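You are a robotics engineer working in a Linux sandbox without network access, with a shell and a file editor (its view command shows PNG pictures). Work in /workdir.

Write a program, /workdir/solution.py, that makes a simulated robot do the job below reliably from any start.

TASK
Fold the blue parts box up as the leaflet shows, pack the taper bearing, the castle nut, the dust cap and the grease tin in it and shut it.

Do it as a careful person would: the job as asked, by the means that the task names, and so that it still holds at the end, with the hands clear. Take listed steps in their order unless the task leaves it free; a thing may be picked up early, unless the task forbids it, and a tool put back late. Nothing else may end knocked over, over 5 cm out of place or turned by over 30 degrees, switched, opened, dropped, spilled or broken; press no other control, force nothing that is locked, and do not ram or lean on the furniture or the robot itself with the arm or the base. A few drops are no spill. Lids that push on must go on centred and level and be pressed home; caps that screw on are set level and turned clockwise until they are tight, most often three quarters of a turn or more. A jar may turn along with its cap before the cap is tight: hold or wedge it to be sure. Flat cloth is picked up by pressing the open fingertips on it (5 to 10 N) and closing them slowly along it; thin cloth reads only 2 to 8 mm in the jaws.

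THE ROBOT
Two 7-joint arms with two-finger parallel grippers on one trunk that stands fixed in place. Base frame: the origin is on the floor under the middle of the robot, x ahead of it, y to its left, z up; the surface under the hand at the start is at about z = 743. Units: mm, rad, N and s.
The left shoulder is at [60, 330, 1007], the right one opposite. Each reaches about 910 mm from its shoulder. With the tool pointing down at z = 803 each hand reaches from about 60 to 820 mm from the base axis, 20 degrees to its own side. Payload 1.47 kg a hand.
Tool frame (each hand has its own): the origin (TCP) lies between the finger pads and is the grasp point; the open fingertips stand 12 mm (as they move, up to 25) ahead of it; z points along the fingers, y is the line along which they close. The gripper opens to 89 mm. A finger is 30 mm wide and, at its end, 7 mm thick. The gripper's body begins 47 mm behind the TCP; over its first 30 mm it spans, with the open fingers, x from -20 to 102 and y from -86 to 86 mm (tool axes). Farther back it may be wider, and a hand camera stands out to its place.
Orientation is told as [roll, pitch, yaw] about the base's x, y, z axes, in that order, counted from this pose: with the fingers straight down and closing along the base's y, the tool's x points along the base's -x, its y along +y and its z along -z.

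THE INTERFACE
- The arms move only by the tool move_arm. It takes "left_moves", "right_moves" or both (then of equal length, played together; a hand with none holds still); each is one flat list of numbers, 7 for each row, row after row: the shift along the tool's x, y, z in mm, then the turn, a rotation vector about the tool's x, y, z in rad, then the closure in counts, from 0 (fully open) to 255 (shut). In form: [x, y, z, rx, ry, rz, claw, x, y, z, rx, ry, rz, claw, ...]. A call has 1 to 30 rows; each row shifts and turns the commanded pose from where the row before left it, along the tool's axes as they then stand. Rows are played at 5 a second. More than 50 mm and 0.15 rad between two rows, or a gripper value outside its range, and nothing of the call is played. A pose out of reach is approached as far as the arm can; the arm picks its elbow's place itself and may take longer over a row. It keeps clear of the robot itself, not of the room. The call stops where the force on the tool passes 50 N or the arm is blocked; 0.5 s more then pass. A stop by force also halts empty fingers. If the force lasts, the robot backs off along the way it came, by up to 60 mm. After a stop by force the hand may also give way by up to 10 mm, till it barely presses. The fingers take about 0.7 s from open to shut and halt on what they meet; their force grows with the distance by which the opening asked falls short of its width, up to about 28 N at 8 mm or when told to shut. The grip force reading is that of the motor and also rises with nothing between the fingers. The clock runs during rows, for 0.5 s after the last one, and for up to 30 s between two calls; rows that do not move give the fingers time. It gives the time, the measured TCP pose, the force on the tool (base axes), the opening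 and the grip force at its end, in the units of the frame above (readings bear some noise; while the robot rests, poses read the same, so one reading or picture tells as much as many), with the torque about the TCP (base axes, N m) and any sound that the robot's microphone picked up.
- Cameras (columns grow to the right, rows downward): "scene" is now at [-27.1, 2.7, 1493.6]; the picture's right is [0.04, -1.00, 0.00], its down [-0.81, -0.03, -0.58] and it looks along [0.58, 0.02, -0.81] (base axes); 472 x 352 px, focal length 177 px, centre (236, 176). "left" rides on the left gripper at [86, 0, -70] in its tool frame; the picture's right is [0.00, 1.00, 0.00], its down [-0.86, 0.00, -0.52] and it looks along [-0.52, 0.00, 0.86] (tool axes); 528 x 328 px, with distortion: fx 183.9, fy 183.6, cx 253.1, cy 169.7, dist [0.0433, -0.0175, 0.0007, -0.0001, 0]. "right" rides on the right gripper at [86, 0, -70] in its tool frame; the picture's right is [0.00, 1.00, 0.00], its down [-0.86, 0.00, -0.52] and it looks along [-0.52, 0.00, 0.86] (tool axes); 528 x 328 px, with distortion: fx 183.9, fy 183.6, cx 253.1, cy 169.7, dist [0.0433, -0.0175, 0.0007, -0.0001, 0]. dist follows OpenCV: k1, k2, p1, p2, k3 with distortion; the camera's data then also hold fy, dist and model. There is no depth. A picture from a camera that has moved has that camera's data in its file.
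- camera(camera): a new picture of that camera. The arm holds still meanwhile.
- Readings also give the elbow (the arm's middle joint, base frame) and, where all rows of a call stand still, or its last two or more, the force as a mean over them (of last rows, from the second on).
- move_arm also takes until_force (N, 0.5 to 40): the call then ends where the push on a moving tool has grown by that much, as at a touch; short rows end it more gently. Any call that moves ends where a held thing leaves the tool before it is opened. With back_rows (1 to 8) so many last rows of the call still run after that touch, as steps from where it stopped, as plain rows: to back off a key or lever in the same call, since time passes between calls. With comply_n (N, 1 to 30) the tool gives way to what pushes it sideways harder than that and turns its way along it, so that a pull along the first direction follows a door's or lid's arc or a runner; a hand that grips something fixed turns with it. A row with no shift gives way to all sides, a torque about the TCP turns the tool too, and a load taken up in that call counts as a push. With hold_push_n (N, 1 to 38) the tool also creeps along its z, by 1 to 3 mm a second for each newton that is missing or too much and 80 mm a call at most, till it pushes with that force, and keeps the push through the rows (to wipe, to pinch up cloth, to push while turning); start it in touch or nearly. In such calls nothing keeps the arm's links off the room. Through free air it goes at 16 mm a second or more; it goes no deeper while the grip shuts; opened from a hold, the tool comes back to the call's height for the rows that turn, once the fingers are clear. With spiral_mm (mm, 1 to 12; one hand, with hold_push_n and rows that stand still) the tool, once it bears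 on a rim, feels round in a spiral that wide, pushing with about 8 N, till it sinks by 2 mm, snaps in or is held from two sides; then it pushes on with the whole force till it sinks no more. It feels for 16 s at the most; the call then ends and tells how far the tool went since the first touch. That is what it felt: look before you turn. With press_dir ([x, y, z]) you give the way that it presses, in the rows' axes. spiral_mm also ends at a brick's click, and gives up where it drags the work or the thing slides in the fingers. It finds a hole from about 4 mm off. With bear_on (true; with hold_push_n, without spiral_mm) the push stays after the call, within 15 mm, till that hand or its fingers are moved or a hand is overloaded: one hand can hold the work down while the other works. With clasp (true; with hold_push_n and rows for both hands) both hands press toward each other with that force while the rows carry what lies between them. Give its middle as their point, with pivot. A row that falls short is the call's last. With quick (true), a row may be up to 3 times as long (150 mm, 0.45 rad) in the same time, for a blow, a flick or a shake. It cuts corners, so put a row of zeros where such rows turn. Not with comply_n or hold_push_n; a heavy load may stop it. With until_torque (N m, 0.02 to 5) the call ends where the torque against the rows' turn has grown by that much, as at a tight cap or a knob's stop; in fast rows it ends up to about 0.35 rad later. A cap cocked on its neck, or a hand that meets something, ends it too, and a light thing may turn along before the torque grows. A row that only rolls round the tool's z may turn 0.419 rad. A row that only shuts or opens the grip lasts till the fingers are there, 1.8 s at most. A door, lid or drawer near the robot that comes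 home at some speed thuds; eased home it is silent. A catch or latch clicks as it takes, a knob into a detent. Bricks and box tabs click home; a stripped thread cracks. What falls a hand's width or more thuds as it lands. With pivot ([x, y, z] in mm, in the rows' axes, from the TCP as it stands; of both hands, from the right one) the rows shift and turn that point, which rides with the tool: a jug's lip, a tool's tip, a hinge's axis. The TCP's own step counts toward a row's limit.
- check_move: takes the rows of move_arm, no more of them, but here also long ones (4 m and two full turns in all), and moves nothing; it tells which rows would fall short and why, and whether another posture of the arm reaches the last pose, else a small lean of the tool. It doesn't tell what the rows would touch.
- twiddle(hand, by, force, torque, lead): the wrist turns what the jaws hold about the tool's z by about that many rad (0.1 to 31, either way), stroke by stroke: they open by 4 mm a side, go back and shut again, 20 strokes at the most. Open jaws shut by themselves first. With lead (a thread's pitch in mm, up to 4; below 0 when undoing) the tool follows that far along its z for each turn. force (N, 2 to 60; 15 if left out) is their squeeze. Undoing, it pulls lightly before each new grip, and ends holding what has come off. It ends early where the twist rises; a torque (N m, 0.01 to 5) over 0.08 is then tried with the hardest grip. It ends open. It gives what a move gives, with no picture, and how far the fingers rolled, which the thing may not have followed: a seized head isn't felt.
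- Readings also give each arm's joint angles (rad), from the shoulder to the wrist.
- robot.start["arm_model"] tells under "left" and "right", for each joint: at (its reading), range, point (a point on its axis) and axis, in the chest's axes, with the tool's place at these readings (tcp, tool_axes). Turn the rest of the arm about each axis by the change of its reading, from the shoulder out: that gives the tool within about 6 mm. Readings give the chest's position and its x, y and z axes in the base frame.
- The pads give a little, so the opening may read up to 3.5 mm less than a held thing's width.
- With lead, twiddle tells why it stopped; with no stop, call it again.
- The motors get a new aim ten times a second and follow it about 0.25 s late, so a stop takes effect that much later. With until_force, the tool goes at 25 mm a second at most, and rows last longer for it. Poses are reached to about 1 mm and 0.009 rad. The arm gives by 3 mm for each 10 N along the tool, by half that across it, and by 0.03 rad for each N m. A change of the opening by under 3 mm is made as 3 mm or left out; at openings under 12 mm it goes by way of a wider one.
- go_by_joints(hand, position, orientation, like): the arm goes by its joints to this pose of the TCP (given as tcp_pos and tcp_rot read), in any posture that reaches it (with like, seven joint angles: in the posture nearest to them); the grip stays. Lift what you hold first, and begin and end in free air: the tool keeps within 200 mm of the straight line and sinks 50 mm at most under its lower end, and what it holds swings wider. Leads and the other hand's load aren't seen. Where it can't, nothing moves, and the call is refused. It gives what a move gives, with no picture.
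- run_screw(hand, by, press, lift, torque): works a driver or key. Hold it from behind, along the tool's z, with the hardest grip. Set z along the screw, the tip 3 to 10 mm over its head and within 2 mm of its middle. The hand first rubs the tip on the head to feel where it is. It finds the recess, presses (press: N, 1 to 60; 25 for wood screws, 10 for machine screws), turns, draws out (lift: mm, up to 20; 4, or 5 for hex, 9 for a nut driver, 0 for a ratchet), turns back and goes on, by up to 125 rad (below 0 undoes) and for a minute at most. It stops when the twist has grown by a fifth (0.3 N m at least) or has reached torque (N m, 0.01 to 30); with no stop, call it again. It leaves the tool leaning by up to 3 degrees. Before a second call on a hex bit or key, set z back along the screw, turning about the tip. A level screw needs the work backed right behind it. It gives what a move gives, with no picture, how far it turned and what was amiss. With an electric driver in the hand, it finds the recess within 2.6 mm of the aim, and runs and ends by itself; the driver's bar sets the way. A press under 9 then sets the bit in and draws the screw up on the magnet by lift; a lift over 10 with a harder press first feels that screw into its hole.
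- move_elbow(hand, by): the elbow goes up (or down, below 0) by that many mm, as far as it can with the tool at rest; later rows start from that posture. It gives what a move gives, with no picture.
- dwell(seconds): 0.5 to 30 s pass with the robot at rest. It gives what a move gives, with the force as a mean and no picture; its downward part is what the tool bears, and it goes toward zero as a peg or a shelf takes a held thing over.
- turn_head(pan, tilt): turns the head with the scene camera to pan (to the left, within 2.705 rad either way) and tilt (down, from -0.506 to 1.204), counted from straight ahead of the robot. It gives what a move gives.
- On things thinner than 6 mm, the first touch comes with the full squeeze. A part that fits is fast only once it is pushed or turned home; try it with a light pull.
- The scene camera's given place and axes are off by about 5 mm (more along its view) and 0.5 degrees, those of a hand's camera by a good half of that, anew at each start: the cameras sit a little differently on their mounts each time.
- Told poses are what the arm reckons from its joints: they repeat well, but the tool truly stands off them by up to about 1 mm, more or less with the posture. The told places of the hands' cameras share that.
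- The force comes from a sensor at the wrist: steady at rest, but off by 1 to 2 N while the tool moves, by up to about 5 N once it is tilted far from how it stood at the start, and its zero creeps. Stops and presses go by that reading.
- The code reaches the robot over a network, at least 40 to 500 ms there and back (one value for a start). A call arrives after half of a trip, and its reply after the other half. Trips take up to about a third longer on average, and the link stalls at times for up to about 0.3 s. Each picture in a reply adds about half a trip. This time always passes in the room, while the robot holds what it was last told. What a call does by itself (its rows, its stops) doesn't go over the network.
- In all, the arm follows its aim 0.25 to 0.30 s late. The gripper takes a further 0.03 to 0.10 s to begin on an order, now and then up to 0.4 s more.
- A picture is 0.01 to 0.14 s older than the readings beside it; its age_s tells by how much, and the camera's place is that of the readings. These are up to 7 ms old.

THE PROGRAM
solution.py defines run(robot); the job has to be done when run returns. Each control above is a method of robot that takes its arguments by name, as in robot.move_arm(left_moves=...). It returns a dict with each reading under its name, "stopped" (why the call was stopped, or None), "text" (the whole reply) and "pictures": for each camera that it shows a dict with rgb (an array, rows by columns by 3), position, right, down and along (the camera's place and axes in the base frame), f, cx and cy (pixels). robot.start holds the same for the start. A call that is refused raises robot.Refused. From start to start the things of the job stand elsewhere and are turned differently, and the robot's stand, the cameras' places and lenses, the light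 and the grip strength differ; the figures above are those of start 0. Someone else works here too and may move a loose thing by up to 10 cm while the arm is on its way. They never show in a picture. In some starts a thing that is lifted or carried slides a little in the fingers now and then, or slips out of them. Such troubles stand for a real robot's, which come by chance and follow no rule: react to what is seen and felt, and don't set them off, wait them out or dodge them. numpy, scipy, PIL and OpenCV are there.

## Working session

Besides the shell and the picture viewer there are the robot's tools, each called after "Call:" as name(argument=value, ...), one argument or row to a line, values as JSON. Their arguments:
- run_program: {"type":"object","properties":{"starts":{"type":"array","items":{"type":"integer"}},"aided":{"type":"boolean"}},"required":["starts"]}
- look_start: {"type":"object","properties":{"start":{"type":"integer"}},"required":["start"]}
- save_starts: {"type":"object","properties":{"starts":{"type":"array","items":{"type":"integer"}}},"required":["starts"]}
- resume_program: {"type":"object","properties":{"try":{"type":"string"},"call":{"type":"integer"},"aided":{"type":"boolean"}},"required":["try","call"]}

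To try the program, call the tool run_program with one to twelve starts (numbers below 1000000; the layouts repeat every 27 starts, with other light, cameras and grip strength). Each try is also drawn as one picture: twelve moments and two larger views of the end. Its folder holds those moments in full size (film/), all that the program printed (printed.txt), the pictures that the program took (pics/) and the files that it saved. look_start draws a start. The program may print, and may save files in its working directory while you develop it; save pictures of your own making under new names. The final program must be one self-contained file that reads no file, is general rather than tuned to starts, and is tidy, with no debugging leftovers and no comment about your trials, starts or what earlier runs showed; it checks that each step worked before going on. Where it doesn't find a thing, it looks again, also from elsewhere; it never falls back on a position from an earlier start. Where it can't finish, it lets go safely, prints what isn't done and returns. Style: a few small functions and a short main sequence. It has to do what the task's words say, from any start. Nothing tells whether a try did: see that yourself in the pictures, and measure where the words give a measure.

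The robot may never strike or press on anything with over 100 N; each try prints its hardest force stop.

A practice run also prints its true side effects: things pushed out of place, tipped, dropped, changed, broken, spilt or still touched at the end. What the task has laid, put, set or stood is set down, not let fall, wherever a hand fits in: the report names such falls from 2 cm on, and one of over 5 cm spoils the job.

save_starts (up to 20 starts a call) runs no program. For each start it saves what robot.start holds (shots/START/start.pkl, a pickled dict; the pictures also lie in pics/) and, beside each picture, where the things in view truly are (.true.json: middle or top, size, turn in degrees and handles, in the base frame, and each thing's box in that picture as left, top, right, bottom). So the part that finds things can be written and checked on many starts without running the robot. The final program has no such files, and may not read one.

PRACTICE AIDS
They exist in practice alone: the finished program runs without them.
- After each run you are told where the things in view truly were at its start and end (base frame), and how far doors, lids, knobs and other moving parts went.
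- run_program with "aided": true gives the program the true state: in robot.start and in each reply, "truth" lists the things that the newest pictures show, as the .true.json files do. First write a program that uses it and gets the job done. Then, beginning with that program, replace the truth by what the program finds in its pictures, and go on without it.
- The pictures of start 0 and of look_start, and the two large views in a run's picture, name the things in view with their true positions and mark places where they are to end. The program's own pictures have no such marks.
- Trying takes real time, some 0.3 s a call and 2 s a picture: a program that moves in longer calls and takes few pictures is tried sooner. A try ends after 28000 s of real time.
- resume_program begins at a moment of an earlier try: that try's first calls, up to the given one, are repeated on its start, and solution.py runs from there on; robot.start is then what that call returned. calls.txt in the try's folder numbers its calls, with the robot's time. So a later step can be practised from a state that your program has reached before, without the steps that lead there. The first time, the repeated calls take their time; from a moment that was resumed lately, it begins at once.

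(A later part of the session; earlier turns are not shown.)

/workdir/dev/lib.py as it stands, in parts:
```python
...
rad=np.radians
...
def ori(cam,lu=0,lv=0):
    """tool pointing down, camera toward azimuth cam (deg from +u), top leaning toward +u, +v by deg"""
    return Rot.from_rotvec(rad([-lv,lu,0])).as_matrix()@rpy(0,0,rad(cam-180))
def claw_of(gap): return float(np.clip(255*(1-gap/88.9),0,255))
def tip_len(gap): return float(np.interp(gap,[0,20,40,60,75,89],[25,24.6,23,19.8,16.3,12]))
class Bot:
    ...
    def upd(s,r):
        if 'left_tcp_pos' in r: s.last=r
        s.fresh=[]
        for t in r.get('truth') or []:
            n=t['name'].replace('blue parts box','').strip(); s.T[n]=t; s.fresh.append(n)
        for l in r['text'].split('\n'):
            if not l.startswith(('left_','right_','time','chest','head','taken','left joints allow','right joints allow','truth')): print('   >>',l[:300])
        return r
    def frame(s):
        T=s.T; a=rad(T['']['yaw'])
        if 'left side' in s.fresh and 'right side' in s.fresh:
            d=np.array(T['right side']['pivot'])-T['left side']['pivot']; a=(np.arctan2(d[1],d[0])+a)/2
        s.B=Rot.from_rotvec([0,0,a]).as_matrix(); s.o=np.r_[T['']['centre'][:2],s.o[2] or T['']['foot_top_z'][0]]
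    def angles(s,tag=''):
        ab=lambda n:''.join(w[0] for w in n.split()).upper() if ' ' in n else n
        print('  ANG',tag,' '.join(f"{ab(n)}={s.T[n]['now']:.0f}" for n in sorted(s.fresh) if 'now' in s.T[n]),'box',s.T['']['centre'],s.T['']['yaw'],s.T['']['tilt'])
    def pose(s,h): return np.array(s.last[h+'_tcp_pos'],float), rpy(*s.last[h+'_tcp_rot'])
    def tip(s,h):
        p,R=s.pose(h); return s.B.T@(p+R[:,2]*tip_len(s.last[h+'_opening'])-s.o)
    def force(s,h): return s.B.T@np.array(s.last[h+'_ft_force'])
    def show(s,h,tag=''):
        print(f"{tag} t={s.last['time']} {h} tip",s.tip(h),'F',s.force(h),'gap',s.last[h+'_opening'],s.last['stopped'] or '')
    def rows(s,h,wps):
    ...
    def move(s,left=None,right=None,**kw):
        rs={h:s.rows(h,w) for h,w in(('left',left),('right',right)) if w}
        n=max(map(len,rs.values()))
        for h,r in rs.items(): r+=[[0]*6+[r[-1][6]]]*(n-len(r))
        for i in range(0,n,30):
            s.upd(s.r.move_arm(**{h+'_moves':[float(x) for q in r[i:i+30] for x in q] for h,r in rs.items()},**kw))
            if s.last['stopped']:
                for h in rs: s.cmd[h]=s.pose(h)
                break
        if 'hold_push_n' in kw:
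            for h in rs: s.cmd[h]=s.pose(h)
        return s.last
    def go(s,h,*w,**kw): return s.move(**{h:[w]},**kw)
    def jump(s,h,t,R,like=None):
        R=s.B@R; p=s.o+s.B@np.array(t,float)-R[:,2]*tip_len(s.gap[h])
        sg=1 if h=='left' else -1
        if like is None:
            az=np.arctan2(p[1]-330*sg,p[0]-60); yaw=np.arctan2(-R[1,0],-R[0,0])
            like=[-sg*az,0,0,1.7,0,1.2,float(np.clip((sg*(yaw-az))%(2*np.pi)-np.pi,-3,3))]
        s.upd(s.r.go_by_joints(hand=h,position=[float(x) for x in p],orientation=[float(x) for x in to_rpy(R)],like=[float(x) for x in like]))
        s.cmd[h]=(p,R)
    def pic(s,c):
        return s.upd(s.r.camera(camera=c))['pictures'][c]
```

View /workdir/dev/grip.png

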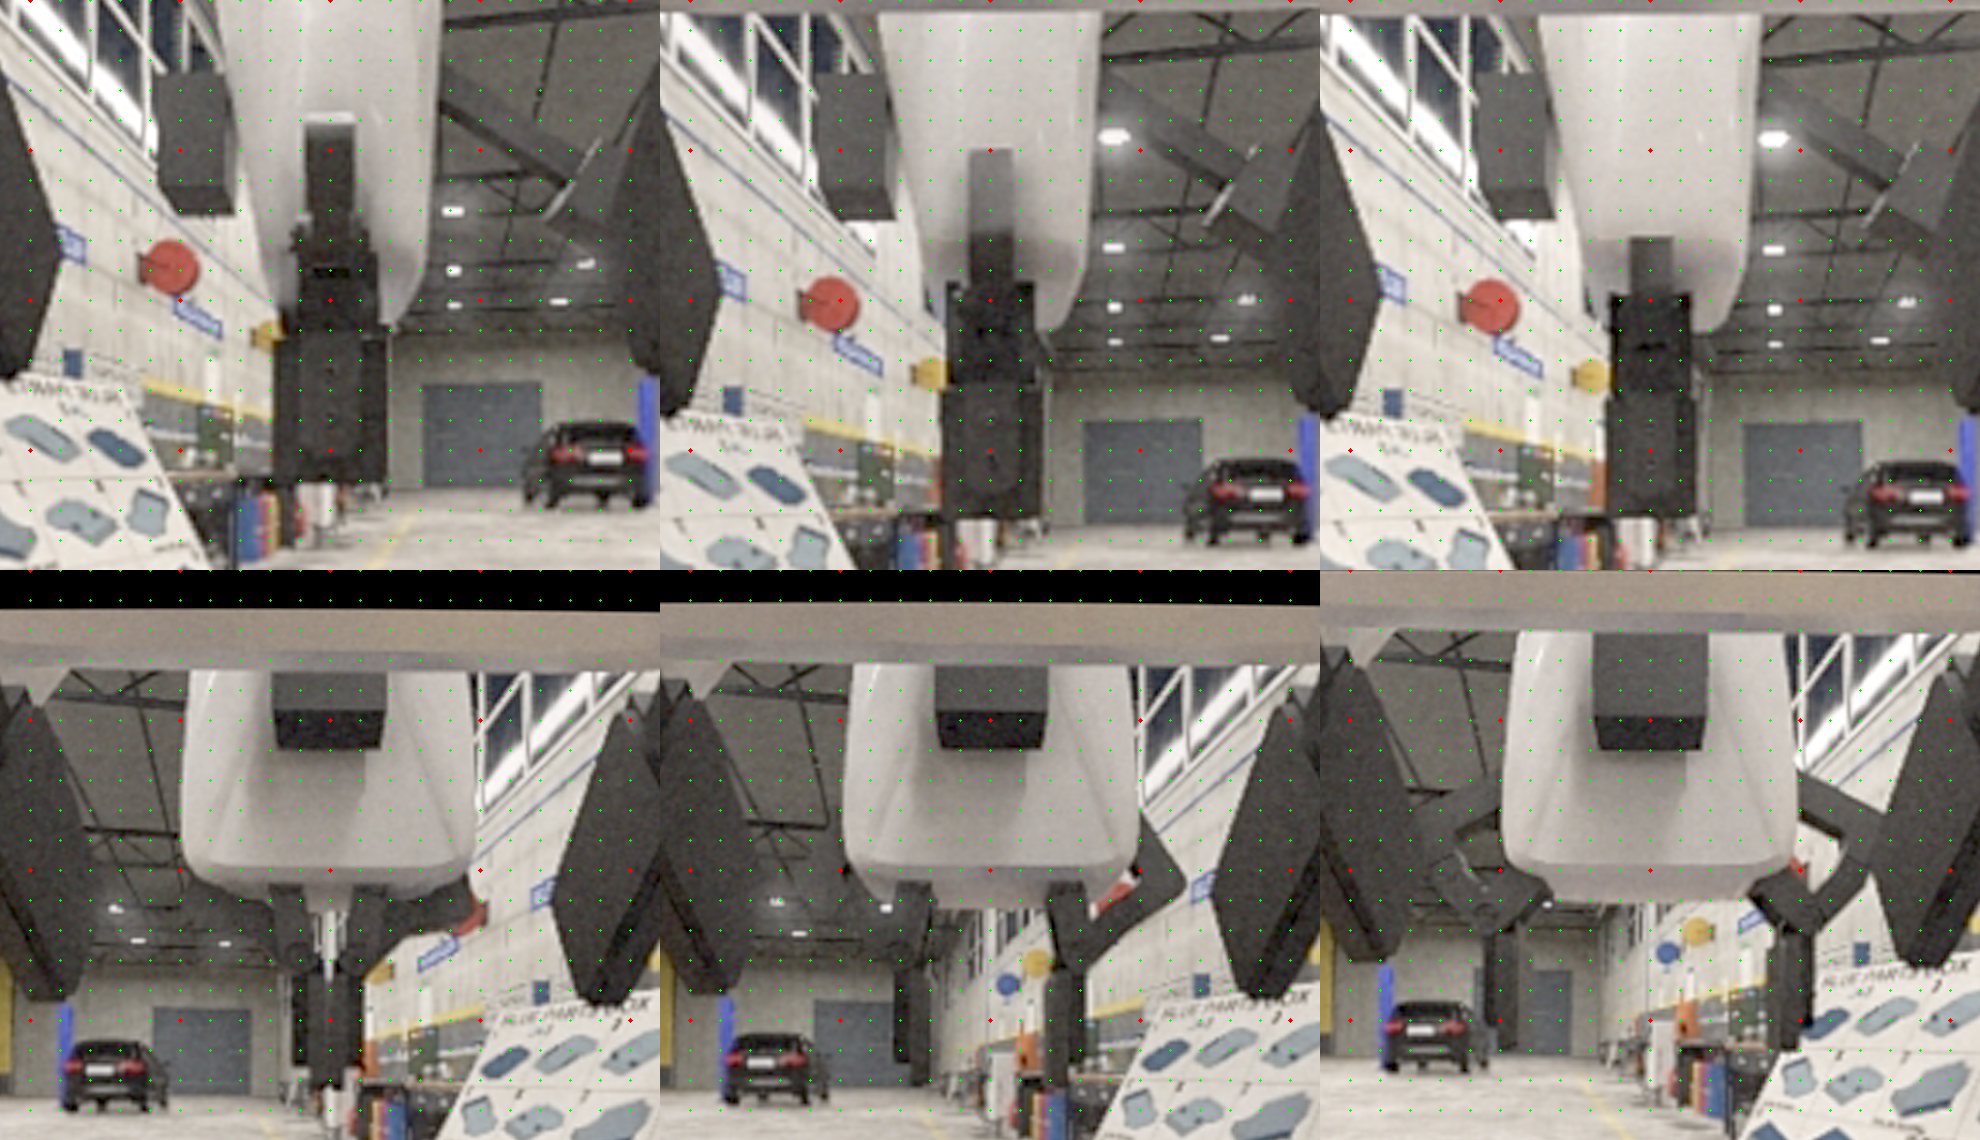

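```bash
cd /workdir && python3 - <<'EOF'
s=open('dev/lib.py').read()
s=s.replace("[0,20,40,60,75,89],[25,24.6,23,19.8,16.3,12]","[0,20,40,60,75,89],[24.1,25,23.8,20.8,17,11.8]")
s=s.replace("print('   >>',l[:300])","print('   >>',l[:90] if 'changed by as much' in l else l[:300])").replace(",s.last['stopped'] or '')",")")
s+='''
import builtins
_log=open('log.txt','w')
def print(*a): builtins.print(*a,file=_log,flush=True)
'''
open('dev/lib.py','w').write(s)
EOF
cat > dev/L <<'EOF'
#!/bin/bash
# show the log of the n-th last run
cd /workdir; d=$(ls -d runs/* | tail -${1:-1} | head -1); echo $d; cat $d/log.txt
EOF
chmod +x dev/L
cat > dev/e2.py <<'EOF'
def run(robot):
    b=Bot(robot); b.frame()
    b.move(left=[([-150,-60,200],None,0)],right=[([200,-60,200],None,0)])
    b.jump('right',[170,0,150],ori(0)); b.jump('left',[-100,0,150],ori(180))
    b.move(left=[([-50,0,15],ori(180))],right=[([172,0,15],ori(0))])
    b.pic('right')
    b.go('left',[-50,0,-8],None,None,1,until_force=3); b.show('left')
    b.move(left=[(b.tip('left'),)]*5,hold_push_n=20,bear_on=True); b.show('left')
    b.go('right',[172,0,-8],None,None,1,until_force=3); b.show('right'); z=b.tip('right')[2]
    b.go('right',[172,0,z+0.7]); b.show('right')
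    b.go('right',[160,0,z+0.7],None,None,0.7,until_force=3); b.show('right'); b.angles()
    u0=b.tip('right')[0]
    def P(a,r): return [u0-43.2+r*np.cos(rad(a)),0,z+0.7+r*np.sin(rad(a))]
    b.go('right',P(0,41.2)); b.show('right')
    for a in range(0,60,10):
        b.move(right=[(P(a+d,41.2),) for d in (2.5,5,7.5,10)]); b.show('right',a+10); b.angles()
    b.pic('left')
    b.go('right',P(60,60)); b.angles('released')
    b.upd(robot.dwell(seconds=5)); b.angles('5s')
    b.pic('right')
EOF
cat dev/lib.py dev/e2.py > solution.py
```

```text
(no output)
```

Call:
run_program(
  starts=[6],
  aided=true,
)

```text
start 6: the program ran to its end; ended at 45 s after 21 calls; force stops 0; side effects: kit box is still touched; picture: runs/005_start6/film.png
truly, at the start (base frame, mm): blue parts box middle [552.0, 0.0, 750.0], turned -93.0 degrees; taper bearing middle [421.0, 198.0, 757.0], turned -180.0 degrees; blue parts box inside top [554.0, 0.0, 752.0], turned -93.0 degrees; castle nut middle [563.0, 228.0, 758.0], turned -102.0 degrees; dust cap middle [440.0, -204.0, 758.0], turned 78.0 degrees; grease tin middle [543.0, -240.0, 758.0], turned 5.0 degrees; blue parts box left front ear middle [463.0, 133.0, 750.0], turned to -0.0 degrees (shut 90.0, open 0.0); blue parts box left side middle [558.0, 128.0, 750.0], turned to 0.0 degrees (shut 90.0, open 0.0); blue parts box wall top middle [434.0, 6.0, 750.0], turned to -0.0 degrees (shut 90.0, open 0.0); blue parts box inner wall middle [409.0, 8.0, 750.0], turned to 0.0 degrees (shut 90.0, open 0.0); blue parts box front wall middle [459.0, 5.0, 750.0], turned to -0.0 degrees (shut 90.0, open 0.0); blue parts box left back ear middle [651.0, 124.0, 750.0], turned to 0.0 degrees (shut 90.0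, open 0.0); blue parts box right front ear middle [450.0, -123.0, 750.0], turned to -0.0 degrees (shut 90.0, open 0.0); blue parts box right side middle [545.0, -128.0, 750.0], turned to 0.0 degrees (shut 90.0, open 0.0); blue parts box back wall middle [645.0, -4.0, 750.0], turned to -0.0 degrees (shut 90.0, open 0.0); blue parts box left lid wing middle [742.0, 109.0, 750.0], turned to 0.0 degrees (shut 90.0, open 0.0)
truly, at the end (base frame, mm): blue parts box middle [554.0, -1.0, 750.0], turned -93.0 degrees; taper bearing middle [421.0, 198.0, 757.0], turned -180.0 degrees; blue parts box inside top [556.0, -1.0, 752.0], turned -93.0 degrees; castle nut middle [563.0, 228.0, 758.0], turned -102.0 degrees; dust cap middle [440.0, -204.0, 758.0], turned 78.0 degrees; grease tin middle [543.0, -240.0, 758.0], turned 5.0 degrees; blue parts box right side middle [548.0, -129.0, 751.0], turned to 0.9 degrees (shut 90.0, open 0.0); blue parts box left side middle [561.0, 127.0, 750.0], turned to 0.0 degrees (shut 90.0, open 0.0); blue parts box back wall middle [647.0, -6.0, 750.0], turned to 0.0 degrees (shut 90.0, open 0.0); blue parts box front wall middle [461.0, 4.0, 750.0], turned to 0.0 degrees (shut 90.0, open 0.0); blue parts box right front ear middle [452.0, -124.0, 751.0], turned to 0.0 degrees (shut 90.0, open 0.0); blue parts box right back ear middle [640.0, -133.0, 751.0], turned to 0.0 degrees (shut 90.0, open 0.0); blue parts box left back ear middle [653.0, 122.0, 750.0], turned to 0.0 degrees (shut 90.0, open 0.0); blue parts box left front ear middle [466.0, 132.0, 750.0], turned to 0.0 degrees (shut 90.0, open 0.0); blue parts box wall top middle [436.0, 5.0, 750.0], turned to -0.0 degrees (shut 90.0, open 0.0); blue parts box inner wall middle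 [412.0, 6.0, 750.0], turned to -0.0 degrees (shut 90.0, open 0.0)
truly, parts that move: blue parts box left front ear turns from 90 (shut) to 0 (open) degrees: -0 at the start, -0 to -0 on the way, 0 at the end; blue parts box left side turns from 90 (shut) to 0 (open) degrees: 0 at the start, 0 to 0 on the way, 0 at the end; blue parts box wall top turns from 90 (shut) to 0 (open) degrees: -0 at the start, -0 to -0 on the way, -0 at the end; blue parts box inner wall turns from 90 (shut) to 0 (open) degrees: 0 at the start, 0 to 0 on the way, -0 at the end; blue parts box front wall turns from 90 (shut) to 0 (open) degrees: -0 at the start, -0 to -0 on the way, 0 at the end; blue parts box left back ear turns from 90 (shut) to 0 (open) degrees: 0 at the start, 0 to 0 on the way, 0 at the end; blue parts box right front ear turns from 90 (shut) to 0 (open) degrees: -0 at the start, -0 to -0 on the way, 0 at the end; blue parts box right side turns from 90 (shut) to 0 (open) degrees: 0 at the start, 0 to 0.9 on the way, 0.9 at the end
```

```bash
/workdir/dev/L
```

```text
runs/005_start6
   >> stopped in row 15 (left hand): the force on the tool changed by as much as was asked; the 
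 t=18.7 left tip [-50.    0.1   2.8] F [-0.2 -0.3  0.6] gap 0.0
 t=20.3 left tip [-49.1   1.7   2.5] F [-3.2 -7.  19.7] gap 0.0
   >> stopped in row 17 (right hand): the force on the tool changed by as much as was asked; the
 t=24.4 right tip [171.8  -0.9   0.6] F [0.2 0.  0.4] gap 0.0
 t=25.2 right tip [172.2   1.    1.2] F [-0.   0.1  0.2] gap 0.0
   >> stopped in row 16 (right hand): the force on the tool changed by as much as was asked; the
 t=28.8 right tip [164.4   0.2   1.1] F [ 1.   0.5 -0.2] gap 0.0
  ANG  BW=0 FW=0 IW=-0 LBE=0 LFE=0 LS=0 RBE=0 RFE=0 RS=0 WT=-0 box [554.0, -1.0, 750.0] -93.0 0
 t=29.6 right tip [164.4   0.2   1.2] F [3.3 0.3 0. ] gap 0.0
10 t=31.0 right tip [161.1   0.1   8.7] F [0.3 0.  0. ] gap 0.0
  ANG  BW=0 FW=0 IW=-0 LBE=0 LFE=0 LS=0 RBE=0 RFE=0 RS=1 WT=-0 box [554.0, -1.0, 750.0] -93.0 0
20 t=32.5 right tip [159.1   0.5  15.7] F [ 0.2 -0.2 -0.4] gap 0.0
  ANG  BW=0 FW=0 IW=-0 LBE=0 LFE=0 LS=0 RBE=0 RFE=0 RS=1 WT=-0 box [554.0, -1.0, 750.0] -93.0 0
30 t=33.9 right tip [156.8   0.   22.6] F [ 0.3 -0.1  0. ] gap 0.0
  ANG  BW=0 FW=0 IW=-0 LBE=0 LFE=0 LS=0 RBE=0 RFE=0 RS=1 WT=-0 box [554.0, -1.0, 750.0] -93.0 0
40 t=35.5 right tip [152.2   1.1  28.5] F [ 0.4 -0.1 -0.1] gap 0.0
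  ANG  BW=0 FW=0 IW=-0 LBE=0 LFE=0 LS=0 RBE=0 RFE=0 RS=1 WT=-0 box [554.0, -1.0, 750.0] -93.0 0
50 t=36.9 right tip [147.9   0.1  33. ] F [0.1 0.  0.1] gap 0.0
  ANG  BW=0 FW=0 IW=-0 LBE=0 LFE=0 LS=0 RBE=0 RFE=0 RS=1 WT=-0 box [554.0, -1.0, 750.0] -93.0 0
60 t=38.3 right tip [141.3   0.5  37.2] F [ 0.4 -0.1 -0.2] gap 0.0
  ANG  BW=0 FW=0 IW=-0 LBE=0 LFE=0 LS=0 RBE=0 RFE=0 RS=1 WT=-0 box [554.0, -1.0, 750.0] -93.0 0
  ANG released BW=0 FW=0 IW=-0 LBE=0 LFE=0 LS=0 RBE=0 RFE=0 RS=1 WT=-0 box [554.0, -1.0, 750.0] -93.0 0
  ANG 5s BW=0 FW=0 IW=-0 LBE=0 LFE=0 LS=0 RBE=0 RFE=0 RS=1 WT=-0 box [554.0, -1.0, 750.0] -93.0 0
```

```bash
cd /workdir && cat runs/005_start6/calls.txt | head -12; python3 - <<'EOF'
s=open('/workdir/dev/lib.py').read()
s=s.replace("""if 'now' in s.T[n]),'box'""","""if 'now' in s.T[n] and abs(s.T[n]['now'])>0.3),'box'""").replace("{s.T[n]['now']:.0f}","{s.T[n]['now']:.1f}")
s=s.replace("    def angles(s,tag=''):\n","    def angles(s,tag=''): print('  ANG',tag,s.ang())\n    def ang(s):\n").replace("print('  ANG',tag,' '.join(","return (' '.join(").replace(""",'box',s.T['']['centre'],s.T['']['yaw'],s.T['']['tilt'])""","""+f" box {s.B.T@(s.T['']['centre']-s.o)} {s.T['']['yaw']:.0f} {s.T['']['tilt']}")""")
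s=s.replace("""'gap',s.last[h+'_opening'])""","""'gap',s.last[h+'_opening'],s.ang())""")
s=s.replace("print('   >>',l[:90] if 'changed by as much' in l else l[:300])","'changed by as much' in l or print('   >>',l[:300])")
open('/workdir/dev/lib.py','w').write(s)
EOF
cat > dev/e3.py <<'EOF'
def run(robot):
    b=Bot(robot); b.frame()
    b.move(left=[(b.tip('left'),)]*5,hold_push_n=36,bear_on=True); b.show('left')
    for name,R,g,off in (('xface',ori(0),0,15),('yback',ori(90),0,7),('pad5',ori(90,6),60,-30),('pad12',ori(90,12),60,-30)):
        print(name)
        b.go('right',[156+off,0,25],R,g); b.go('right',[156+off,0,12])
        b.go('right',[156+off,0,-8],None,None,1,until_force=3); b.show('right'); z=b.tip('right')[2]
        b.go('right',[156+off,0,z+0.3]); 
        b.go('right',[140+off,0,z+0.3],None,None,0.7,until_force=4); b.show('right')
        u0=b.tip('right')[0]
        def P(a,r): return [u0-43.2+r*np.cos(rad(a)),0,z+0.3+r*np.sin(rad(a))]
        b.go('right',P(0,38.2)); b.show('right')
        for a in (2,4,6,8,12,16,20):
            b.move(right=[(P(a,38.2),None,None,1)]); b.show('right',a)
        b.go('right',P(20,60)); b.angles('released')
        if b.T['right side']['now']>2:
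            b.go('right',[140+off,0,45]); b.go('right',[140+off,0,0],None,None,3,until_force=8); b.angles('flattened'); b.go('right',[140+off,0,30])
EOF
cat dev/lib.py dev/e3.py > solution.py
```

```text
1 1.5 s move_arm
2 7.5 s go_by_joints
3 13.6 s go_by_joints
4 15.0 s move_arm
5 15.0 s camera
6 18.7 s move_arm
7 20.3 s move_arm
8 24.4 s move_arm
9 25.2 s move_arm
10 28.8 s move_arm
11 29.6 s move_arm
12 31.0 s move_arm
```

Call:
resume_program(
  try="runs/005_start6",
  call=6,
  aided=true,
)

```text
start 6: the program ran to its end; ended at 97 s after 57 calls; force stops 0; side effects: kit box is still touched; picture: runs/006_start6/film.png
truly, at the start (base frame, mm): blue parts box middle [552.0, 0.0, 750.0], turned -93.0 degrees; taper bearing middle [421.0, 198.0, 757.0], turned -180.0 degrees; blue parts box inside top [554.0, 0.0, 752.0], turned -93.0 degrees; castle nut middle [563.0, 228.0, 758.0], turned -102.0 degrees; dust cap middle [440.0, -204.0, 758.0], turned 78.0 degrees; grease tin middle [543.0, -240.0, 758.0], turned 5.0 degrees; blue parts box left front ear middle [463.0, 133.0, 750.0], turned to -0.0 degrees (shut 90.0, open 0.0); blue parts box left side middle [558.0, 128.0, 750.0], turned to 0.0 degrees (shut 90.0, open 0.0); blue parts box wall top middle [434.0, 6.0, 750.0], turned to -0.0 degrees (shut 90.0, open 0.0); blue parts box inner wall middle [409.0, 8.0, 750.0], turned to 0.0 degrees (shut 90.0, open 0.0); blue parts box front wall middle [459.0, 5.0, 750.0], turned to -0.0 degrees (shut 90.0, open 0.0); blue parts box left back ear middle [651.0, 124.0, 750.0], turned to 0.0 degrees (shut 90.0, open 0.0); blue parts box right front ear middle [450.0, -123.0, 750.0], turned to -0.0 degrees (shut 90.0,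 open 0.0); blue parts box right side middle [545.0, -128.0, 750.0], turned to 0.0 degrees (shut 90.0, open 0.0); blue parts box back wall middle [645.0, -4.0, 750.0], turned to -0.0 degrees (shut 90.0, open 0.0); blue parts box left lid wing middle [742.0, 109.0, 750.0], turned to 0.0 degrees (shut 90.0, open 0.0)
truly, at the end (base frame, mm): blue parts box middle [559.0, -3.0, 750.0], turned -93.0 degrees; taper bearing middle [421.0, 198.0, 757.0], turned -180.0 degrees; blue parts box inside top [560.0, -3.0, 752.0], turned -93.0 degrees; castle nut middle [563.0, 228.0, 758.0], turned -102.0 degrees; dust cap middle [440.0, -204.0, 758.0], turned 78.0 degrees; grease tin middle [543.0, -240.0, 758.0], turned 5.0 degrees; blue parts box right side middle [552.0, -131.0, 750.0], turned to 0.0 degrees (shut 90.0, open 0.0); blue parts box left side middle [565.0, 125.0, 750.0], turned to 0.0 degrees (shut 90.0, open 0.0); blue parts box right front ear middle [457.0, -126.0, 750.0], turned to 0.0 degrees (shut 90.0, open 0.0); blue parts box back wall middle [652.0, -8.0, 750.0], turned to 0.0 degrees (shut 90.0, open 0.0); blue parts box front wall middle [466.0, 2.0, 750.0], turned to 0.0 degrees (shut 90.0, open 0.0); blue parts box right back ear middle [644.0, -136.0, 750.0], turned to 0.0 degrees (shut 90.0, open 0.0); blue parts box left back ear middle [658.0, 120.0, 750.0], turned to 0.0 degrees (shut 90.0, open 0.0); blue parts box left front ear middle [470.0, 130.0, 750.0], turned to -0.0 degrees (shut 90.0, open 0.0); blue parts box wall top middle [441.0, 3.0, 750.0], turned to -0.0 degrees (shut 90.0, open 0.0); blue parts box inner wall middle [416.0, 4.0, 750.0], turned to -0.0 degrees (shut 90.0, open 0.0)
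truly, parts that move: blue parts box left front ear turns from 90 (shut) to 0 (open) degrees: -0 at the start, -0 to -0 on the way, -0 at the end; blue parts box left side turns from 90 (shut) to 0 (open) degrees: 0 at the start, 0 to 0 on the way, 0 at the end; blue parts box wall top turns from 90 (shut) to 0 (open) degrees: -0 at the start, -0 to -0 on the way, -0 at the end; blue parts box inner wall turns from 90 (shut) to 0 (open) degrees: 0 at the start, 0 to 0 on the way, -0 at the end; blue parts box front wall turns from 90 (shut) to 0 (open) degrees: -0 at the start, -0 to -0 on the way, 0 at the end; blue parts box left back ear turns from 90 (shut) to 0 (open) degrees: 0 at the start, 0 to 0 on the way, 0 at the end; blue parts box right front ear turns from 90 (shut) to 0 (open) degrees: -0 at the start, -0 to -0 on the way, 0 at the end; blue parts box right side turns from 90 (shut) to 0 (open) degrees: 0 at the start, 0 to 10.1 on the way, 0 at the end
```

```bash
/workdir/dev/L
```

```text
runs/006_start6
 t=20.3 left tip [-48.2   3.8   2.2] F [ -7.3 -13.   36.2] gap 0.0  box [0.8 3.  1. ] -93 0
xface
 t=26.1 right tip [170.8  -0.4   0.6] F [ 0.3 -0.9  1.6] gap 0.0  box [1.8 4.1 1. ] -93 0
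 t=30.2 right tip [165.8   0.5   0.9] F [ 0.9 -0.2 -0.2] gap 0.0  box [1.8 4.1 1. ] -93 0
 t=31.0 right tip [165.8   0.6   1. ] F [6.9 0.  1.5] gap 0.0  box [1.8 4.1 1. ] -93 0
2 t=32.0 right tip [165.5   0.7   1.8] F [ 6.6  1.2 -0.7] gap 0.0 RS=1.1 box [1.8 4.1 1. ] -93 0
4 t=33.0 right tip [165.4   0.6   2.5] F [ 6.4  1.2 -0.9] gap 0.0 RS=2.2 box [1.8 4.1 1. ] -93 0
6 t=34.0 right tip [165.4   0.7   3.5] F [ 6.2  1.4 -1.2] gap 0.0 RS=3.7 box [1.8 4.1 1. ] -93 0
8 t=35.0 right tip [165.4   0.9   5.3] F [ 6.4  1.5 -1.8] gap 0.0 RS=5.8 box [1.8 4.1 1. ] -93 0
12 t=36.1 right tip [165.2   0.8   7.1] F [ 7.9  1.2 -2.1] gap 0.0 RS=8.0 box [1.8 4.1 1. ] -93 0
16 t=37.3 right tip [158.9   0.   11.4] F [ 0.  -0.1 -0.4] gap 0.0  box [1.8 4.1 1. ] -93 0
20 t=38.5 right tip [157.7   0.3  13.9] F [ 0.4  0.  -0.1] gap 0.0  box [1.8 4.1 1. ] -93 0
  ANG released  box [1.7 5.1 1. ] -93 0
yback
 t=46.9 right tip [162.4   0.3   0.8] F [ 0.  -0.3  0.2] gap 0.0  box [1.7 5.1 1. ] -93 0
 t=51.1 right tip [157.3  -0.4   0.8] F [ 1.6 -0.7 -0.5] gap 0.0  box [2.7 5.1 1. ] -93 0
 t=51.9 right tip [156.9  -0.3   0.8] F [ 7.1 -2.   0.6] gap 0.0  box [2.7 5.1 1. ] -93 0
2 t=52.9 right tip [156.8  -0.2   1.3] F [ 7.2 -1.7 -0.2] gap 0.0 RS=0.6 box [2.7 5.1 1. ] -93 0
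4 t=53.9 right tip [156.8   0.1   2.5] F [ 7.3 -1.6 -0.5] gap 0.0 RS=2.5 box [2.7 5.1 1. ] -93 0
6 t=54.9 right tip [156.6   0.2   3.7] F [ 7.2 -1.3 -0.8] gap 0.0 RS=4.0 box [2.7 5.1 1. ] -93 0
8 t=55.9 right tip [156.5   0.2   4.7] F [ 7.1 -1.2 -1.1] gap 0.0 RS=5.4 box [2.7 5.1 1. ] -93 0
12 t=57.1 right tip [156.    0.4   7.8] F [ 6.5 -0.6 -2.1] gap 0.0 RS=9.4 box [2.7 6.1 1. ] -93 0
16 t=58.2 right tip [150.    0.5  13.1] F [-0.1 -0.3 -0.3] gap 0.0  box [2.7 6.1 1. ] -93 0
20 t=59.5 right tip [149.4   0.2  14.5] F [ 0.2 -0.2  0. ] gap 0.0  box [2.7 6.1 1. ] -93 0
  ANG released  box [2.7 6.1 1. ] -93 0
pad5
 t=64.7 right tip [125.8  -0.4   4.5] F [ 0.3 -0.3  0. ] gap 60.0  box [2.7 6.1 1. ] -93 0
 t=68.9 right tip [120.9   0.9   4.4] F [ 1.9  0.4 -0.2] gap 60.3  box [2.7 6.1 1. ] -93 0
 t=69.7 right tip [120.3   0.8   4.5] F [ 7.2  0.7 -0.1] gap 61.2  box [2.7 6.1 1. ] -93 0
2 t=70.7 right tip [120.2   0.9   5.4] F [ 7.5  0.8 -0.3] gap 61.2 RS=1.4 box [2.7 6.1 1. ] -93 0
4 t=71.7 right tip [120.1   0.6   7.2] F [ 7.4  1.1 -0.8] gap 61.2 RS=3.5 box [2.7 6.1 1. ] -93 0
6 t=72.6 right tip [120.1   0.9   8.5] F [ 7.4  1.4 -1.4] gap 61.2 RS=5.4 box [2.7 6.1 1. ] -93 0
8 t=73.6 right tip [119.7   0.7  10.1] F [ 7.4  1.4 -1.5] gap 61.2 RS=7.2 box [2.7 6.1 1. ] -93 0
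12 t=74.8 right tip [119.4   0.5  12. ] F [ 7.1  1.6 -2. ] gap 61.2 RS=10.1 box [2.7 6.1 1. ] -93 0
16 t=76.0 right tip [114.8  -0.3  15.6] F [ 0.6 -0.4 -0.1] gap 60.0  box [2.7 6.1 1. ] -93 0
20 t=77.2 right tip [113.1  -0.5  18.1] F [ 0.5 -0.5  0. ] gap 60.0  box [2.7 6.1 1. ] -93 0
  ANG released  box [2.7 6.1 1. ] -93 0
pad12
 t=81.9 right tip [125.6   0.2   8.3] F [ 0.3 -0.5  0.1] gap 60.0  box [2.7 6.1 1. ] -93 0
 t=85.8 right tip [119.9  -0.1  10.3] F [-0.2  0.2  1.1] gap 60.0  box [2.7 6.1 1. ] -93 0
 t=86.6 right tip [117.7   0.7  10.1] F [ 3.9 -0.9  5.7] gap 60.9  box [2.7 6.1 1. ] -93 0
2 t=87.6 right tip [116.9   0.7  10.4] F [2.5 0.  3.8] gap 60.9  box [2.7 6.1 1. ] -93 0
4 t=88.6 right tip [115.1  -0.5  10.6] F [1.7 0.2 2.2] gap 60.3  box [2.7 6.1 1. ] -93 0
6 t=90.3 right tip [114.8  -0.1  11.4] F [ 0.3 -0.2 -0.1] gap 60.0  box [2.6 7.1 1. ] -93 0
8 t=92.1 right tip [115.1  -0.9  11.6] F [ 0.4 -0.4  0.2] gap 60.0  box [2.6 7.1 1. ] -93 0
12 t=93.3 right tip [113.9  -0.7  14.8] F [ 0.4 -0.5  0.2] gap 60.0  box [2.6 7.1 1. ] -93 0
16 t=94.5 right tip [114.3  -0.5  17. ] F [ 0.5 -0.6  0.1] gap 60.0  box [2.6 7.1 1. ] -93 0
20 t=95.7 right tip [113.2  -1.   19.5] F [ 0.5 -0.6  0.1] gap 60.0  box [2.6 7.1 1. ] -93 0
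  ANG released  box [2.6 7.1 1. ] -93 0
```

```bash
cd /workdir && python3 - <<'EOF'
s=open('/workdir/dev/lib.py').read()
s=s.replace("""        if 'hold_push_n' in kw:
""","""        if not kw and not s.last['stopped']:
            for h in rs: pickle.dump((h,s.cmd[h],s.pose(h),s.last[h+'_joint angles'],s.last[h+'_ft_force'],s.last[h+'_ft_torque']),_dat); _dat.flush()
        if 'hold_push_n' in kw:
""")
s+="_dat=open('dat.pkl','wb')\n"
open('/workdir/dev/lib.py','w').write(s)
EOF
cat > dev/e4.py <<'EOF'
def run(robot):
    b=Bot(robot); b.frame()
    t=b.tip('left')
    for d in ([-1,-2,-4],[-2,-4,-8],[-3,-6,-12],[-4,-8,-16],[-5,-10,-20]):
        b.go('left',t+d,None,None,1); b.show('left')
    for name,R,g,off,r in (('yback',ori(90),0,7,31),):
        print(name)
        b.go('right',[156+off,0,25],R,g); b.go('right',[156+off,0,8])
        b.go('right',[156+off,0,-8],None,None,1,until_force=3); b.show('right'); z=b.tip('right')[2]
        b.go('right',[140+off,0,z],None,None,0.7,until_force=4); b.show('right')
        u0=b.tip('right')[0]
        def P(a,r): return [u0-43.2+r*np.cos(rad(a)),0,z+(r+43.2)/2*np.sin(rad(a))]
        b.go('right',P(0,r),None,None,2); b.show('right')
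        for a in (4,8,11,14,17,20,25,30,35,40,45,50):
            b.move(right=[(P(a,r),None,None,1)]); b.show('right',a)
            F=b.force('right'); th=rad(b.T['right side']['now']); print('     M',round(0.0432*(F[0]*np.sin(th)-F[2]*np.cos(th)),3))
        b.go('right',P(50,70)); b.angles('released')
        b.upd(robot.dwell(seconds=5)); b.angles('5s')
EOF
cat dev/lib.py dev/e4.py > solution.py
```

```text
(no output)
```

Call:
resume_program(
  try="runs/005_start6",
  call=6,
  aided=true,
)

```text
start 6: the program ran to its end; ended at 60 s after 24 calls; force stops 0; side effects: none; picture: runs/007_start6/film.png
truly, at the start (base frame, mm): blue parts box middle [552.0, 0.0, 750.0], turned -93.0 degrees; taper bearing middle [421.0, 198.0, 757.0], turned -180.0 degrees; blue parts box inside top [554.0, 0.0, 752.0], turned -93.0 degrees; castle nut middle [563.0, 228.0, 758.0], turned -102.0 degrees; dust cap middle [440.0, -204.0, 758.0], turned 78.0 degrees; grease tin middle [543.0, -240.0, 758.0], turned 5.0 degrees; blue parts box left front ear middle [463.0, 133.0, 750.0], turned to -0.0 degrees (shut 90.0, open 0.0); blue parts box left side middle [558.0, 128.0, 750.0], turned to 0.0 degrees (shut 90.0, open 0.0); blue parts box wall top middle [434.0, 6.0, 750.0], turned to -0.0 degrees (shut 90.0, open 0.0); blue parts box inner wall middle [409.0, 8.0, 750.0], turned to 0.0 degrees (shut 90.0, open 0.0); blue parts box front wall middle [459.0, 5.0, 750.0], turned to -0.0 degrees (shut 90.0, open 0.0); blue parts box left back ear middle [651.0, 124.0, 750.0], turned to 0.0 degrees (shut 90.0, open 0.0); blue parts box right front ear middle [450.0, -123.0, 750.0], turned to -0.0 degrees (shut 90.0, open 0.0); blue parts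 box right side middle [545.0, -128.0, 750.0], turned to 0.0 degrees (shut 90.0, open 0.0); blue parts box back wall middle [645.0, -4.0, 750.0], turned to -0.0 degrees (shut 90.0, open 0.0); blue parts box left lid wing middle [742.0, 109.0, 750.0], turned to 0.0 degrees (shut 90.0, open 0.0)
truly, at the end (base frame, mm): blue parts box middle [553.0, 14.0, 750.0], turned -93.0 degrees; taper bearing middle [421.0, 198.0, 757.0], turned -180.0 degrees; blue parts box inside top [554.0, 14.0, 752.0], turned -93.0 degrees; castle nut middle [563.0, 228.0, 758.0], turned -102.0 degrees; dust cap middle [440.0, -204.0, 758.0], turned 78.0 degrees; grease tin middle [543.0, -240.0, 758.0], turned 5.0 degrees; blue parts box right side middle [545.0, -114.0, 750.0], turned to -0.0 degrees (shut 90.0, open 0.0); blue parts box left side middle [560.0, 142.0, 750.0], turned to 0.0 degrees (shut 90.0, open 0.0); blue parts box front wall middle [459.0, 20.0, 750.0], turned to 0.0 degrees (shut 90.0, open 0.0); blue parts box back wall middle [646.0, 8.0, 750.0], turned to -0.0 degrees (shut 90.0, open 0.0); blue parts box right back ear middle [637.0, -119.0, 750.0], turned to 0.0 degrees (shut 90.0, open 0.0); blue parts box right front ear middle [450.0, -108.0, 750.0], turned to 0.0 degrees (shut 90.0, open 0.0); blue parts box wall top middle [435.0, 21.0, 750.0], turned to -0.0 degrees (shut 90.0, open 0.0); blue parts box left back ear middle [653.0, 136.0, 750.0], turned to 0.0 degrees (shut 90.0, open 0.0); blue parts box left front ear middle [465.0, 148.0, 750.0], turned to 0.0 degrees (shut 90.0, open 0.0); blue parts box inner wall middle [410.0, 23.0, 750.0], turned to -0.0 degrees (shut 90.0, open 0.0)
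truly, parts that move: blue parts box left front ear turns from 90 (shut) to 0 (open) degrees: -0 at the start, -0 to -0 on the way, 0 at the end; blue parts box left side turns from 90 (shut) to 0 (open) degrees: 0 at the start, 0 to 0 on the way, 0 at the end; blue parts box wall top turns from 90 (shut) to 0 (open) degrees: -0 at the start, -0 to -0 on the way, -0 at the end; blue parts box inner wall turns from 90 (shut) to 0 (open) degrees: 0 at the start, 0 to 0 on the way, -0 at the end; blue parts box front wall turns from 90 (shut) to 0 (open) degrees: -0 at the start, -0 to -0 on the way, 0 at the end; blue parts box left back ear turns from 90 (shut) to 0 (open) degrees: 0 at the start, 0 to 0 on the way, 0 at the end; blue parts box right front ear turns from 90 (shut) to 0 (open) degrees: -0 at the start, -0 to -0 on the way, 0 at the end; blue parts box right side turns from 90 (shut) to 0 (open) degrees: 0 at the start, 0 to 0 on the way, -0 at the end
```

```bash
/workdir/dev/L
```

```text
runs/007_start6
 t=20.3 left tip [-50.2   0.1   2.7] F [-0.1  0.6  5.7] gap 0.0  box [0. 0. 1.] -93 0
 t=21.9 left tip [-50.2  -0.2   2.6] F [ 0.7  0.9 10.5] gap 0.0  box [0. 0. 1.] -93 0
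 t=23.5 left tip [-50.2  -0.2   2.5] F [ 0.   1.6 16. ] gap 0.0  box [0. 0. 1.] -93 0
 t=25.1 left tip [-50.3  -0.2   2.5] F [ 0.3  2.  21. ] gap 0.0  box [0. 0. 1.] -93 0
 t=26.7 left tip [-50.2  -0.2   2.4] F [ 0.6  1.9 25.8] gap 0.0  box [0. 0. 1.] -93 0
yback
 t=33.2 right tip [162.9  -0.3   0.7] F [ 0.6 -0.3  0.7] gap 0.0  box [-0.9 -1.   1. ] -93 0
 t=37.5 right tip [150.8   1.1   2.6] F [0.9 0.3 2.4] gap 0.0  box [-3.  -0.1  1. ] -93 0
 t=39.4 right tip [139.8   1.    2.4] F [3.4 0.1 7.2] gap 0.0  box [-13.1   1.4   1. ] -93 0
4 t=40.6 right tip [139.1   0.3   3.2] F [0.4 1.2 2.4] gap 0.0  box [-14.    0.3   1. ] -93 0
     M -0.104
8 t=41.8 right tip [139.8  -1.6   3.4] F [ 0.5 -0.2  0.3] gap 0.0  box [-14.    0.3   1. ] -93 0
     M -0.013
11 t=42.9 right tip [139.5  -2.1   5.6] F [ 0.4 -0.3  0. ] gap 0.0  box [-14.    0.3   1. ] -93 0
     M -0.0
14 t=43.8 right tip [138.7  -2.    7.4] F [0.3 0.  0. ] gap 0.0  box [-14.    0.3   1. ] -93 0
     M -0.0
17 t=44.8 right tip [138.5  -1.9   8.8] F [ 0.2 -0.1 -0.1] gap 0.0  box [-14.    0.3   1. ] -93 0
     M 0.004
20 t=45.8 right tip [137.5  -1.8  10.7] F [ 0.3 -0.2 -0.3] gap 0.0  box [-14.    0.3   1. ] -93 0
     M 0.013
25 t=47.2 right tip [136.3  -1.7  13.8] F [ 0.4 -0.5 -0.3] gap 0.0  box [-14.    0.3   1. ] -93 0
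     M 0.013
30 t=48.6 right tip [135.6  -1.1  17.2] F [ 0.6 -0.3 -0.3] gap 0.0  box [-14.    0.3   1. ] -93 0
     M 0.013
35 t=50.0 right tip [133.8  -1.2  20.1] F [ 0.2 -0.3 -0.2] gap 0.0  box [-14.    0.3   1. ] -93 0
     M 0.009
40 t=51.4 right tip [132.   -2.2  21.8] F [ 0.4 -0.2 -0.1] gap 0.0  box [-14.    0.3   1. ] -93 0
     M 0.004
45 t=52.8 right tip [130.1  -1.7  24.4] F [ 0.5 -0.4 -0.2] gap 0.0  box [-14.    0.3   1. ] -93 0
     M 0.009
50 t=54.0 right tip [128.2  -1.6  26.3] F [ 0.4 -0.2 -0.2] gap 0.0  box [-14.    0.3   1. ] -93 0
     M 0.009
  ANG released  box [-14.    0.3   1. ] -93 0
  ANG 5s  box [-14.    0.3   1. ] -93 0
```

```bash
cd /workdir && cat > dev/e4.py <<'EOF'
def run(robot):
    b=Bot(robot); b.frame()
    t=b.tip('left')
    R=b.cmd['left'][1]
    b.move(left=[(t,)]*5,hold_push_n=34,bear_on=True,press_dir=[float(x) for x in R.T@b.B@np.array([-0.23,-0.42,-1])]); b.show('left')
    for name,R,g,off,r in (('pad',ori(90,5),60,-30,31),):
        print(name)
        b.go('right',[156+off,0,25],R,g); b.go('right',[156+off,0,8])
        b.go('right',[156+off,0,-8],None,None,1,until_force=3); b.show('right'); z=b.tip('right')[2]; b.show('left')
        for u in (154,152,150,148,146):
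            b.go('right',[u+off,0,z-1],None,None,0.7); b.show('right')
        u0=b.tip('right')[0]
        def P(a,r): return [u0-43.2+r*np.cos(rad(a)),0,z+(r+43.2)/2*np.sin(rad(a))]
        b.go('right',P(0,r),None,None,2); b.show('right')
        for a in (4,8,11,14,17,20,25,30,35,40,45,50):
            b.move(right=[(P(a,r),None,None,1)]); b.show('right',a)
            F=b.force('right'); th=rad(b.T['right side']['now']); print('     M',round(0.0432*(F[0]*np.sin(th)-F[2]*np.cos(th)),3),b.force('left'))
            if np.linalg.norm(F)<1: break
        b.go('right',P(50,70)); b.angles('released')
        b.upd(robot.dwell(seconds=5)); b.angles('5s')
EOF
cat dev/lib.py dev/e4.py > solution.py
```

```text
(no output)
```

Call:
resume_program(
  try="runs/005_start6",
  call=6,
  aided=true,
)

```text
start 6: the program ran to its end; ended at 56 s after 24 calls; force stops 0; side effects: kit box is still touched; picture: runs/008_start6/film.png
truly, at the start (base frame, mm): blue parts box middle [552.0, 0.0, 750.0], turned -93.0 degrees; taper bearing middle [421.0, 198.0, 757.0], turned -180.0 degrees; blue parts box inside top [554.0, 0.0, 752.0], turned -93.0 degrees; castle nut middle [563.0, 228.0, 758.0], turned -102.0 degrees; dust cap middle [440.0, -204.0, 758.0], turned 78.0 degrees; grease tin middle [543.0, -240.0, 758.0], turned 5.0 degrees; blue parts box left front ear middle [463.0, 133.0, 750.0], turned to -0.0 degrees (shut 90.0, open 0.0); blue parts box left side middle [558.0, 128.0, 750.0], turned to 0.0 degrees (shut 90.0, open 0.0); blue parts box wall top middle [434.0, 6.0, 750.0], turned to -0.0 degrees (shut 90.0, open 0.0); blue parts box inner wall middle [409.0, 8.0, 750.0], turned to 0.0 degrees (shut 90.0, open 0.0);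 blue parts box front wall middle [459.0, 5.0, 750.0], turned to -0.0 degrees (shut 90.0, open 0.0); blue parts box left back ear middle [651.0, 124.0, 750.0], turned to 0.0 degrees (shut 90.0, open 0.0); blue parts box right front ear middle [450.0, -123.0, 750.0], turned to -0.0 degrees (shut 90.0, open 0.0); blue parts box right side middle [545.0, -128.0, 750.0], turned to 0.0 degrees (shut 90.0, open 0.0); blue parts box back wall middle [645.0, -4.0, 750.0], turned to -0.0 degrees (shut 90.0, open 0.0); blue parts box left lid wing middle [742.0, 109.0, 750.0], turned to 0.0 degrees (shut 90.0, open 0.0)
truly, at the end (base frame, mm): blue parts box middle [552.0, 2.0, 750.0], turned -93.0 degrees; taper bearing middle [421.0, 198.0, 757.0], turned -180.0 degrees; blue parts box inside top [554.0, 2.0, 752.0], turned -93.0 degrees; castle nut middle [563.0, 228.0, 758.0], turned -102.0 degrees; dust cap middle [440.0, -204.0, 758.0], turned 78.0 degrees; grease tin middle [543.0, -240.0, 758.0], turned 5.0 degrees; blue parts box right side middle [546.0, -125.0, 756.0], turned to 16.7 degrees (shut 90.0, open 0.0); blue parts box left side middle [558.0, 130.0, 750.0], turned to 0.0 degrees (shut 90.0, open 0.0); blue parts box front wall middle [459.0, 6.0, 750.0], turned to 0.0 degrees (shut 90.0, open 0.0); blue parts box right back ear middle [638.0, -130.0, 756.0], turned to 0.0 degrees (shut 90.0, open 0.0); blue parts box back wall middle [645.0, -3.0, 750.0], turned to 0.0 degrees (shut 90.0, open 0.0); blue parts box right front ear middle [451.0, -121.0, 756.0], turned to -0.0 degrees (shut 90.0, open 0.0); blue parts box left back ear middle [651.0, 125.0, 750.0], turned to 0.0 degrees (shut 90.0, open 0.0); blue parts box left front ear middle [463.0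, 134.0, 750.0], turned to -0.0 degrees (shut 90.0, open 0.0); blue parts box wall top middle [434.0, 8.0, 750.0], turned to -0.0 degrees (shut 90.0, open 0.0); blue parts box inner wall middle [410.0, 9.0, 750.0], turned to -0.0 degrees (shut 90.0, open 0.0)
truly, parts that move: blue parts box left front ear turns from 90 (shut) to 0 (open) degrees: -0 at the start, -0 to -0 on the way, -0 at the end; blue parts box left side turns from 90 (shut) to 0 (open) degrees: 0 at the start, 0 to 0 on the way, 0 at the end; blue parts box wall top turns from 90 (shut) to 0 (open) degrees: -0 at the start, -0 to -0 on the way, -0 at the end; blue parts box inner wall turns from 90 (shut) to 0 (open) degrees: 0 at the start, 0 to 0 on the way, -0 at the end; blue parts box front wall turns from 90 (shut) to 0 (open) degrees: -0 at the start, -0 to -0 on the way, 0 at the end; blue parts box left back ear turns from 90 (shut) to 0 (open) degrees: 0 at the start, 0 to 0 on the way, 0 at the end; blue parts box right front ear turns from 90 (shut) to 0 (open) degrees: -0 at the start, -0 to -0 on the way, -0 at the end; blue parts box right side turns from 90 (shut) to 0 (open) degrees: 0 at the start, 0 to 43.2 on the way, 16.7 at the end
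```

```bash
/workdir/dev/L
```

```text
runs/008_start6
 t=20.3 left tip [-50.    0.4   2.3] F [-0.3 -1.3 32.8] gap 0.0  box [0. 0. 1.] -93 0
pad
 t=26.4 right tip [125.7  -0.8   3.7] F [0.2 0.  0. ] gap 60.0  box [0. 0. 1.] -93 0
 t=26.4 left tip [-50.    0.3   2.2] F [-0.6 -0.6 35.8] gap 0.0  box [0. 0. 1.] -93 0
 t=27.6 right tip [125.1   0.4   3.4] F [ 0.6 -0.7  1.7] gap 60.0  box [0. 0. 1.] -93 0
 t=28.8 right tip [123.1   0.9   3.5] F [1.3 0.1 2.2] gap 60.3  box [0. 0. 1.] -93 0
 t=30.0 right tip [121.8   0.8   3.3] F [ 2.1 -0.5  3.7] gap 60.3  box [0. 0. 1.] -93 0
 t=31.2 right tip [119.3   1.    3.4] F [ 2.5 -0.5  3.6] gap 60.3  box [0. 0. 1.] -93 0
 t=32.5 right tip [117.7   1.3   3.4] F [ 3.5 -0.8  4.3] gap 60.9  box [0. 0. 1.] -93 0
 t=34.3 right tip [116.4   1.5   3.1] F [14.5 -1.4  3.5] gap 62.7  box [0. 0. 1.] -93 0
4 t=35.5 right tip [116.4   1.4   4. ] F [14.3  0.2  0. ] gap 62.4 RS=1.1 box [-1. -0.  1.] -93 0
     M 0.012 [-1.4 -0.7 36.5]
8 t=36.7 right tip [116.2   1.5   5.7] F [14.2  0.5 -0.3] gap 62.4 RS=3.7 box [-1. -0.  1.] -93 0
     M 0.052 [-1.7 -1.  36.7]
11 t=37.7 right tip [115.8   1.4   7.2] F [14.2 -0.7 -0.6] gap 62.4 RS=5.7 box [-1. -0.  1.] -93 0
     M 0.087 [-1.4 -1.1 36.4]
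14 t=38.7 right tip [115.5   1.7   9.4] F [14.2  1.1 -0.8] gap 62.4 RS=8.4 box [-1. -0.  1.] -93 0
     M 0.124 [-1.6 -1.  37. ]
17 t=39.7 right tip [115.2   1.5  11.2] F [14.1  1.2 -0.7] gap 62.4 RS=10.6 box [-1. -0.  1.] -93 0
     M 0.141 [-1.5 -1.2 36.6]
20 t=40.6 right tip [114.8   1.4  12.8] F [14.2 -0.5 -0.9] gap 62.4 RS=12.9 box [-1. -0.  1.] -93 0
     M 0.175 [-2.  -0.9 36.9]
25 t=42.0 right tip [113.6   1.4  15.9] F [14.7 -1.1 -0.1] gap 62.4 RS=17.1 box [-1. -0.  1.] -93 0
     M 0.19 [-1.9 -0.9 36.8]
30 t=43.4 right tip [111.9   1.5  19.9] F [13.9  0.7  0.7] gap 62.4 RS=23.2 box [-1. -0.  1.] -93 0
     M 0.208 [-2.1 -1.1 36.9]
35 t=44.8 right tip [110.6   1.6  22.4] F [13.8  0.2  1.7] gap 62.4 RS=27.1 box [-1. -0.  1.] -93 0
     M 0.206 [-2.4 -0.9 36.6]
40 t=46.2 right tip [108.5   1.5  25.6] F [14.5 -1.   3.5] gap 62.7 RS=32.2 box [-2.  -0.1  1. ] -93 0
     M 0.205 [-2.4 -0.9 36.7]
45 t=47.6 right tip [106.1   1.7  29.5] F [13.1 -1.2  4. ] gap 62.4 RS=37.9 box [-2.  -0.1  1. ] -93 0
     M 0.211 [-2.3 -1.1 36.9]
50 t=48.8 right tip [103.4   1.7  32.3] F [12.8 -1.5  5.5] gap 62.4 RS=43.2 box [-2.  -0.1  1. ] -93 0
     M 0.205 [-2.3 -1.2 36.8]
  ANG released RS=16.7 box [-2.  -0.1  1. ] -93 0
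  ANG 5s RS=16.7 box [-2.  -0.1  1. ] -93 0
```

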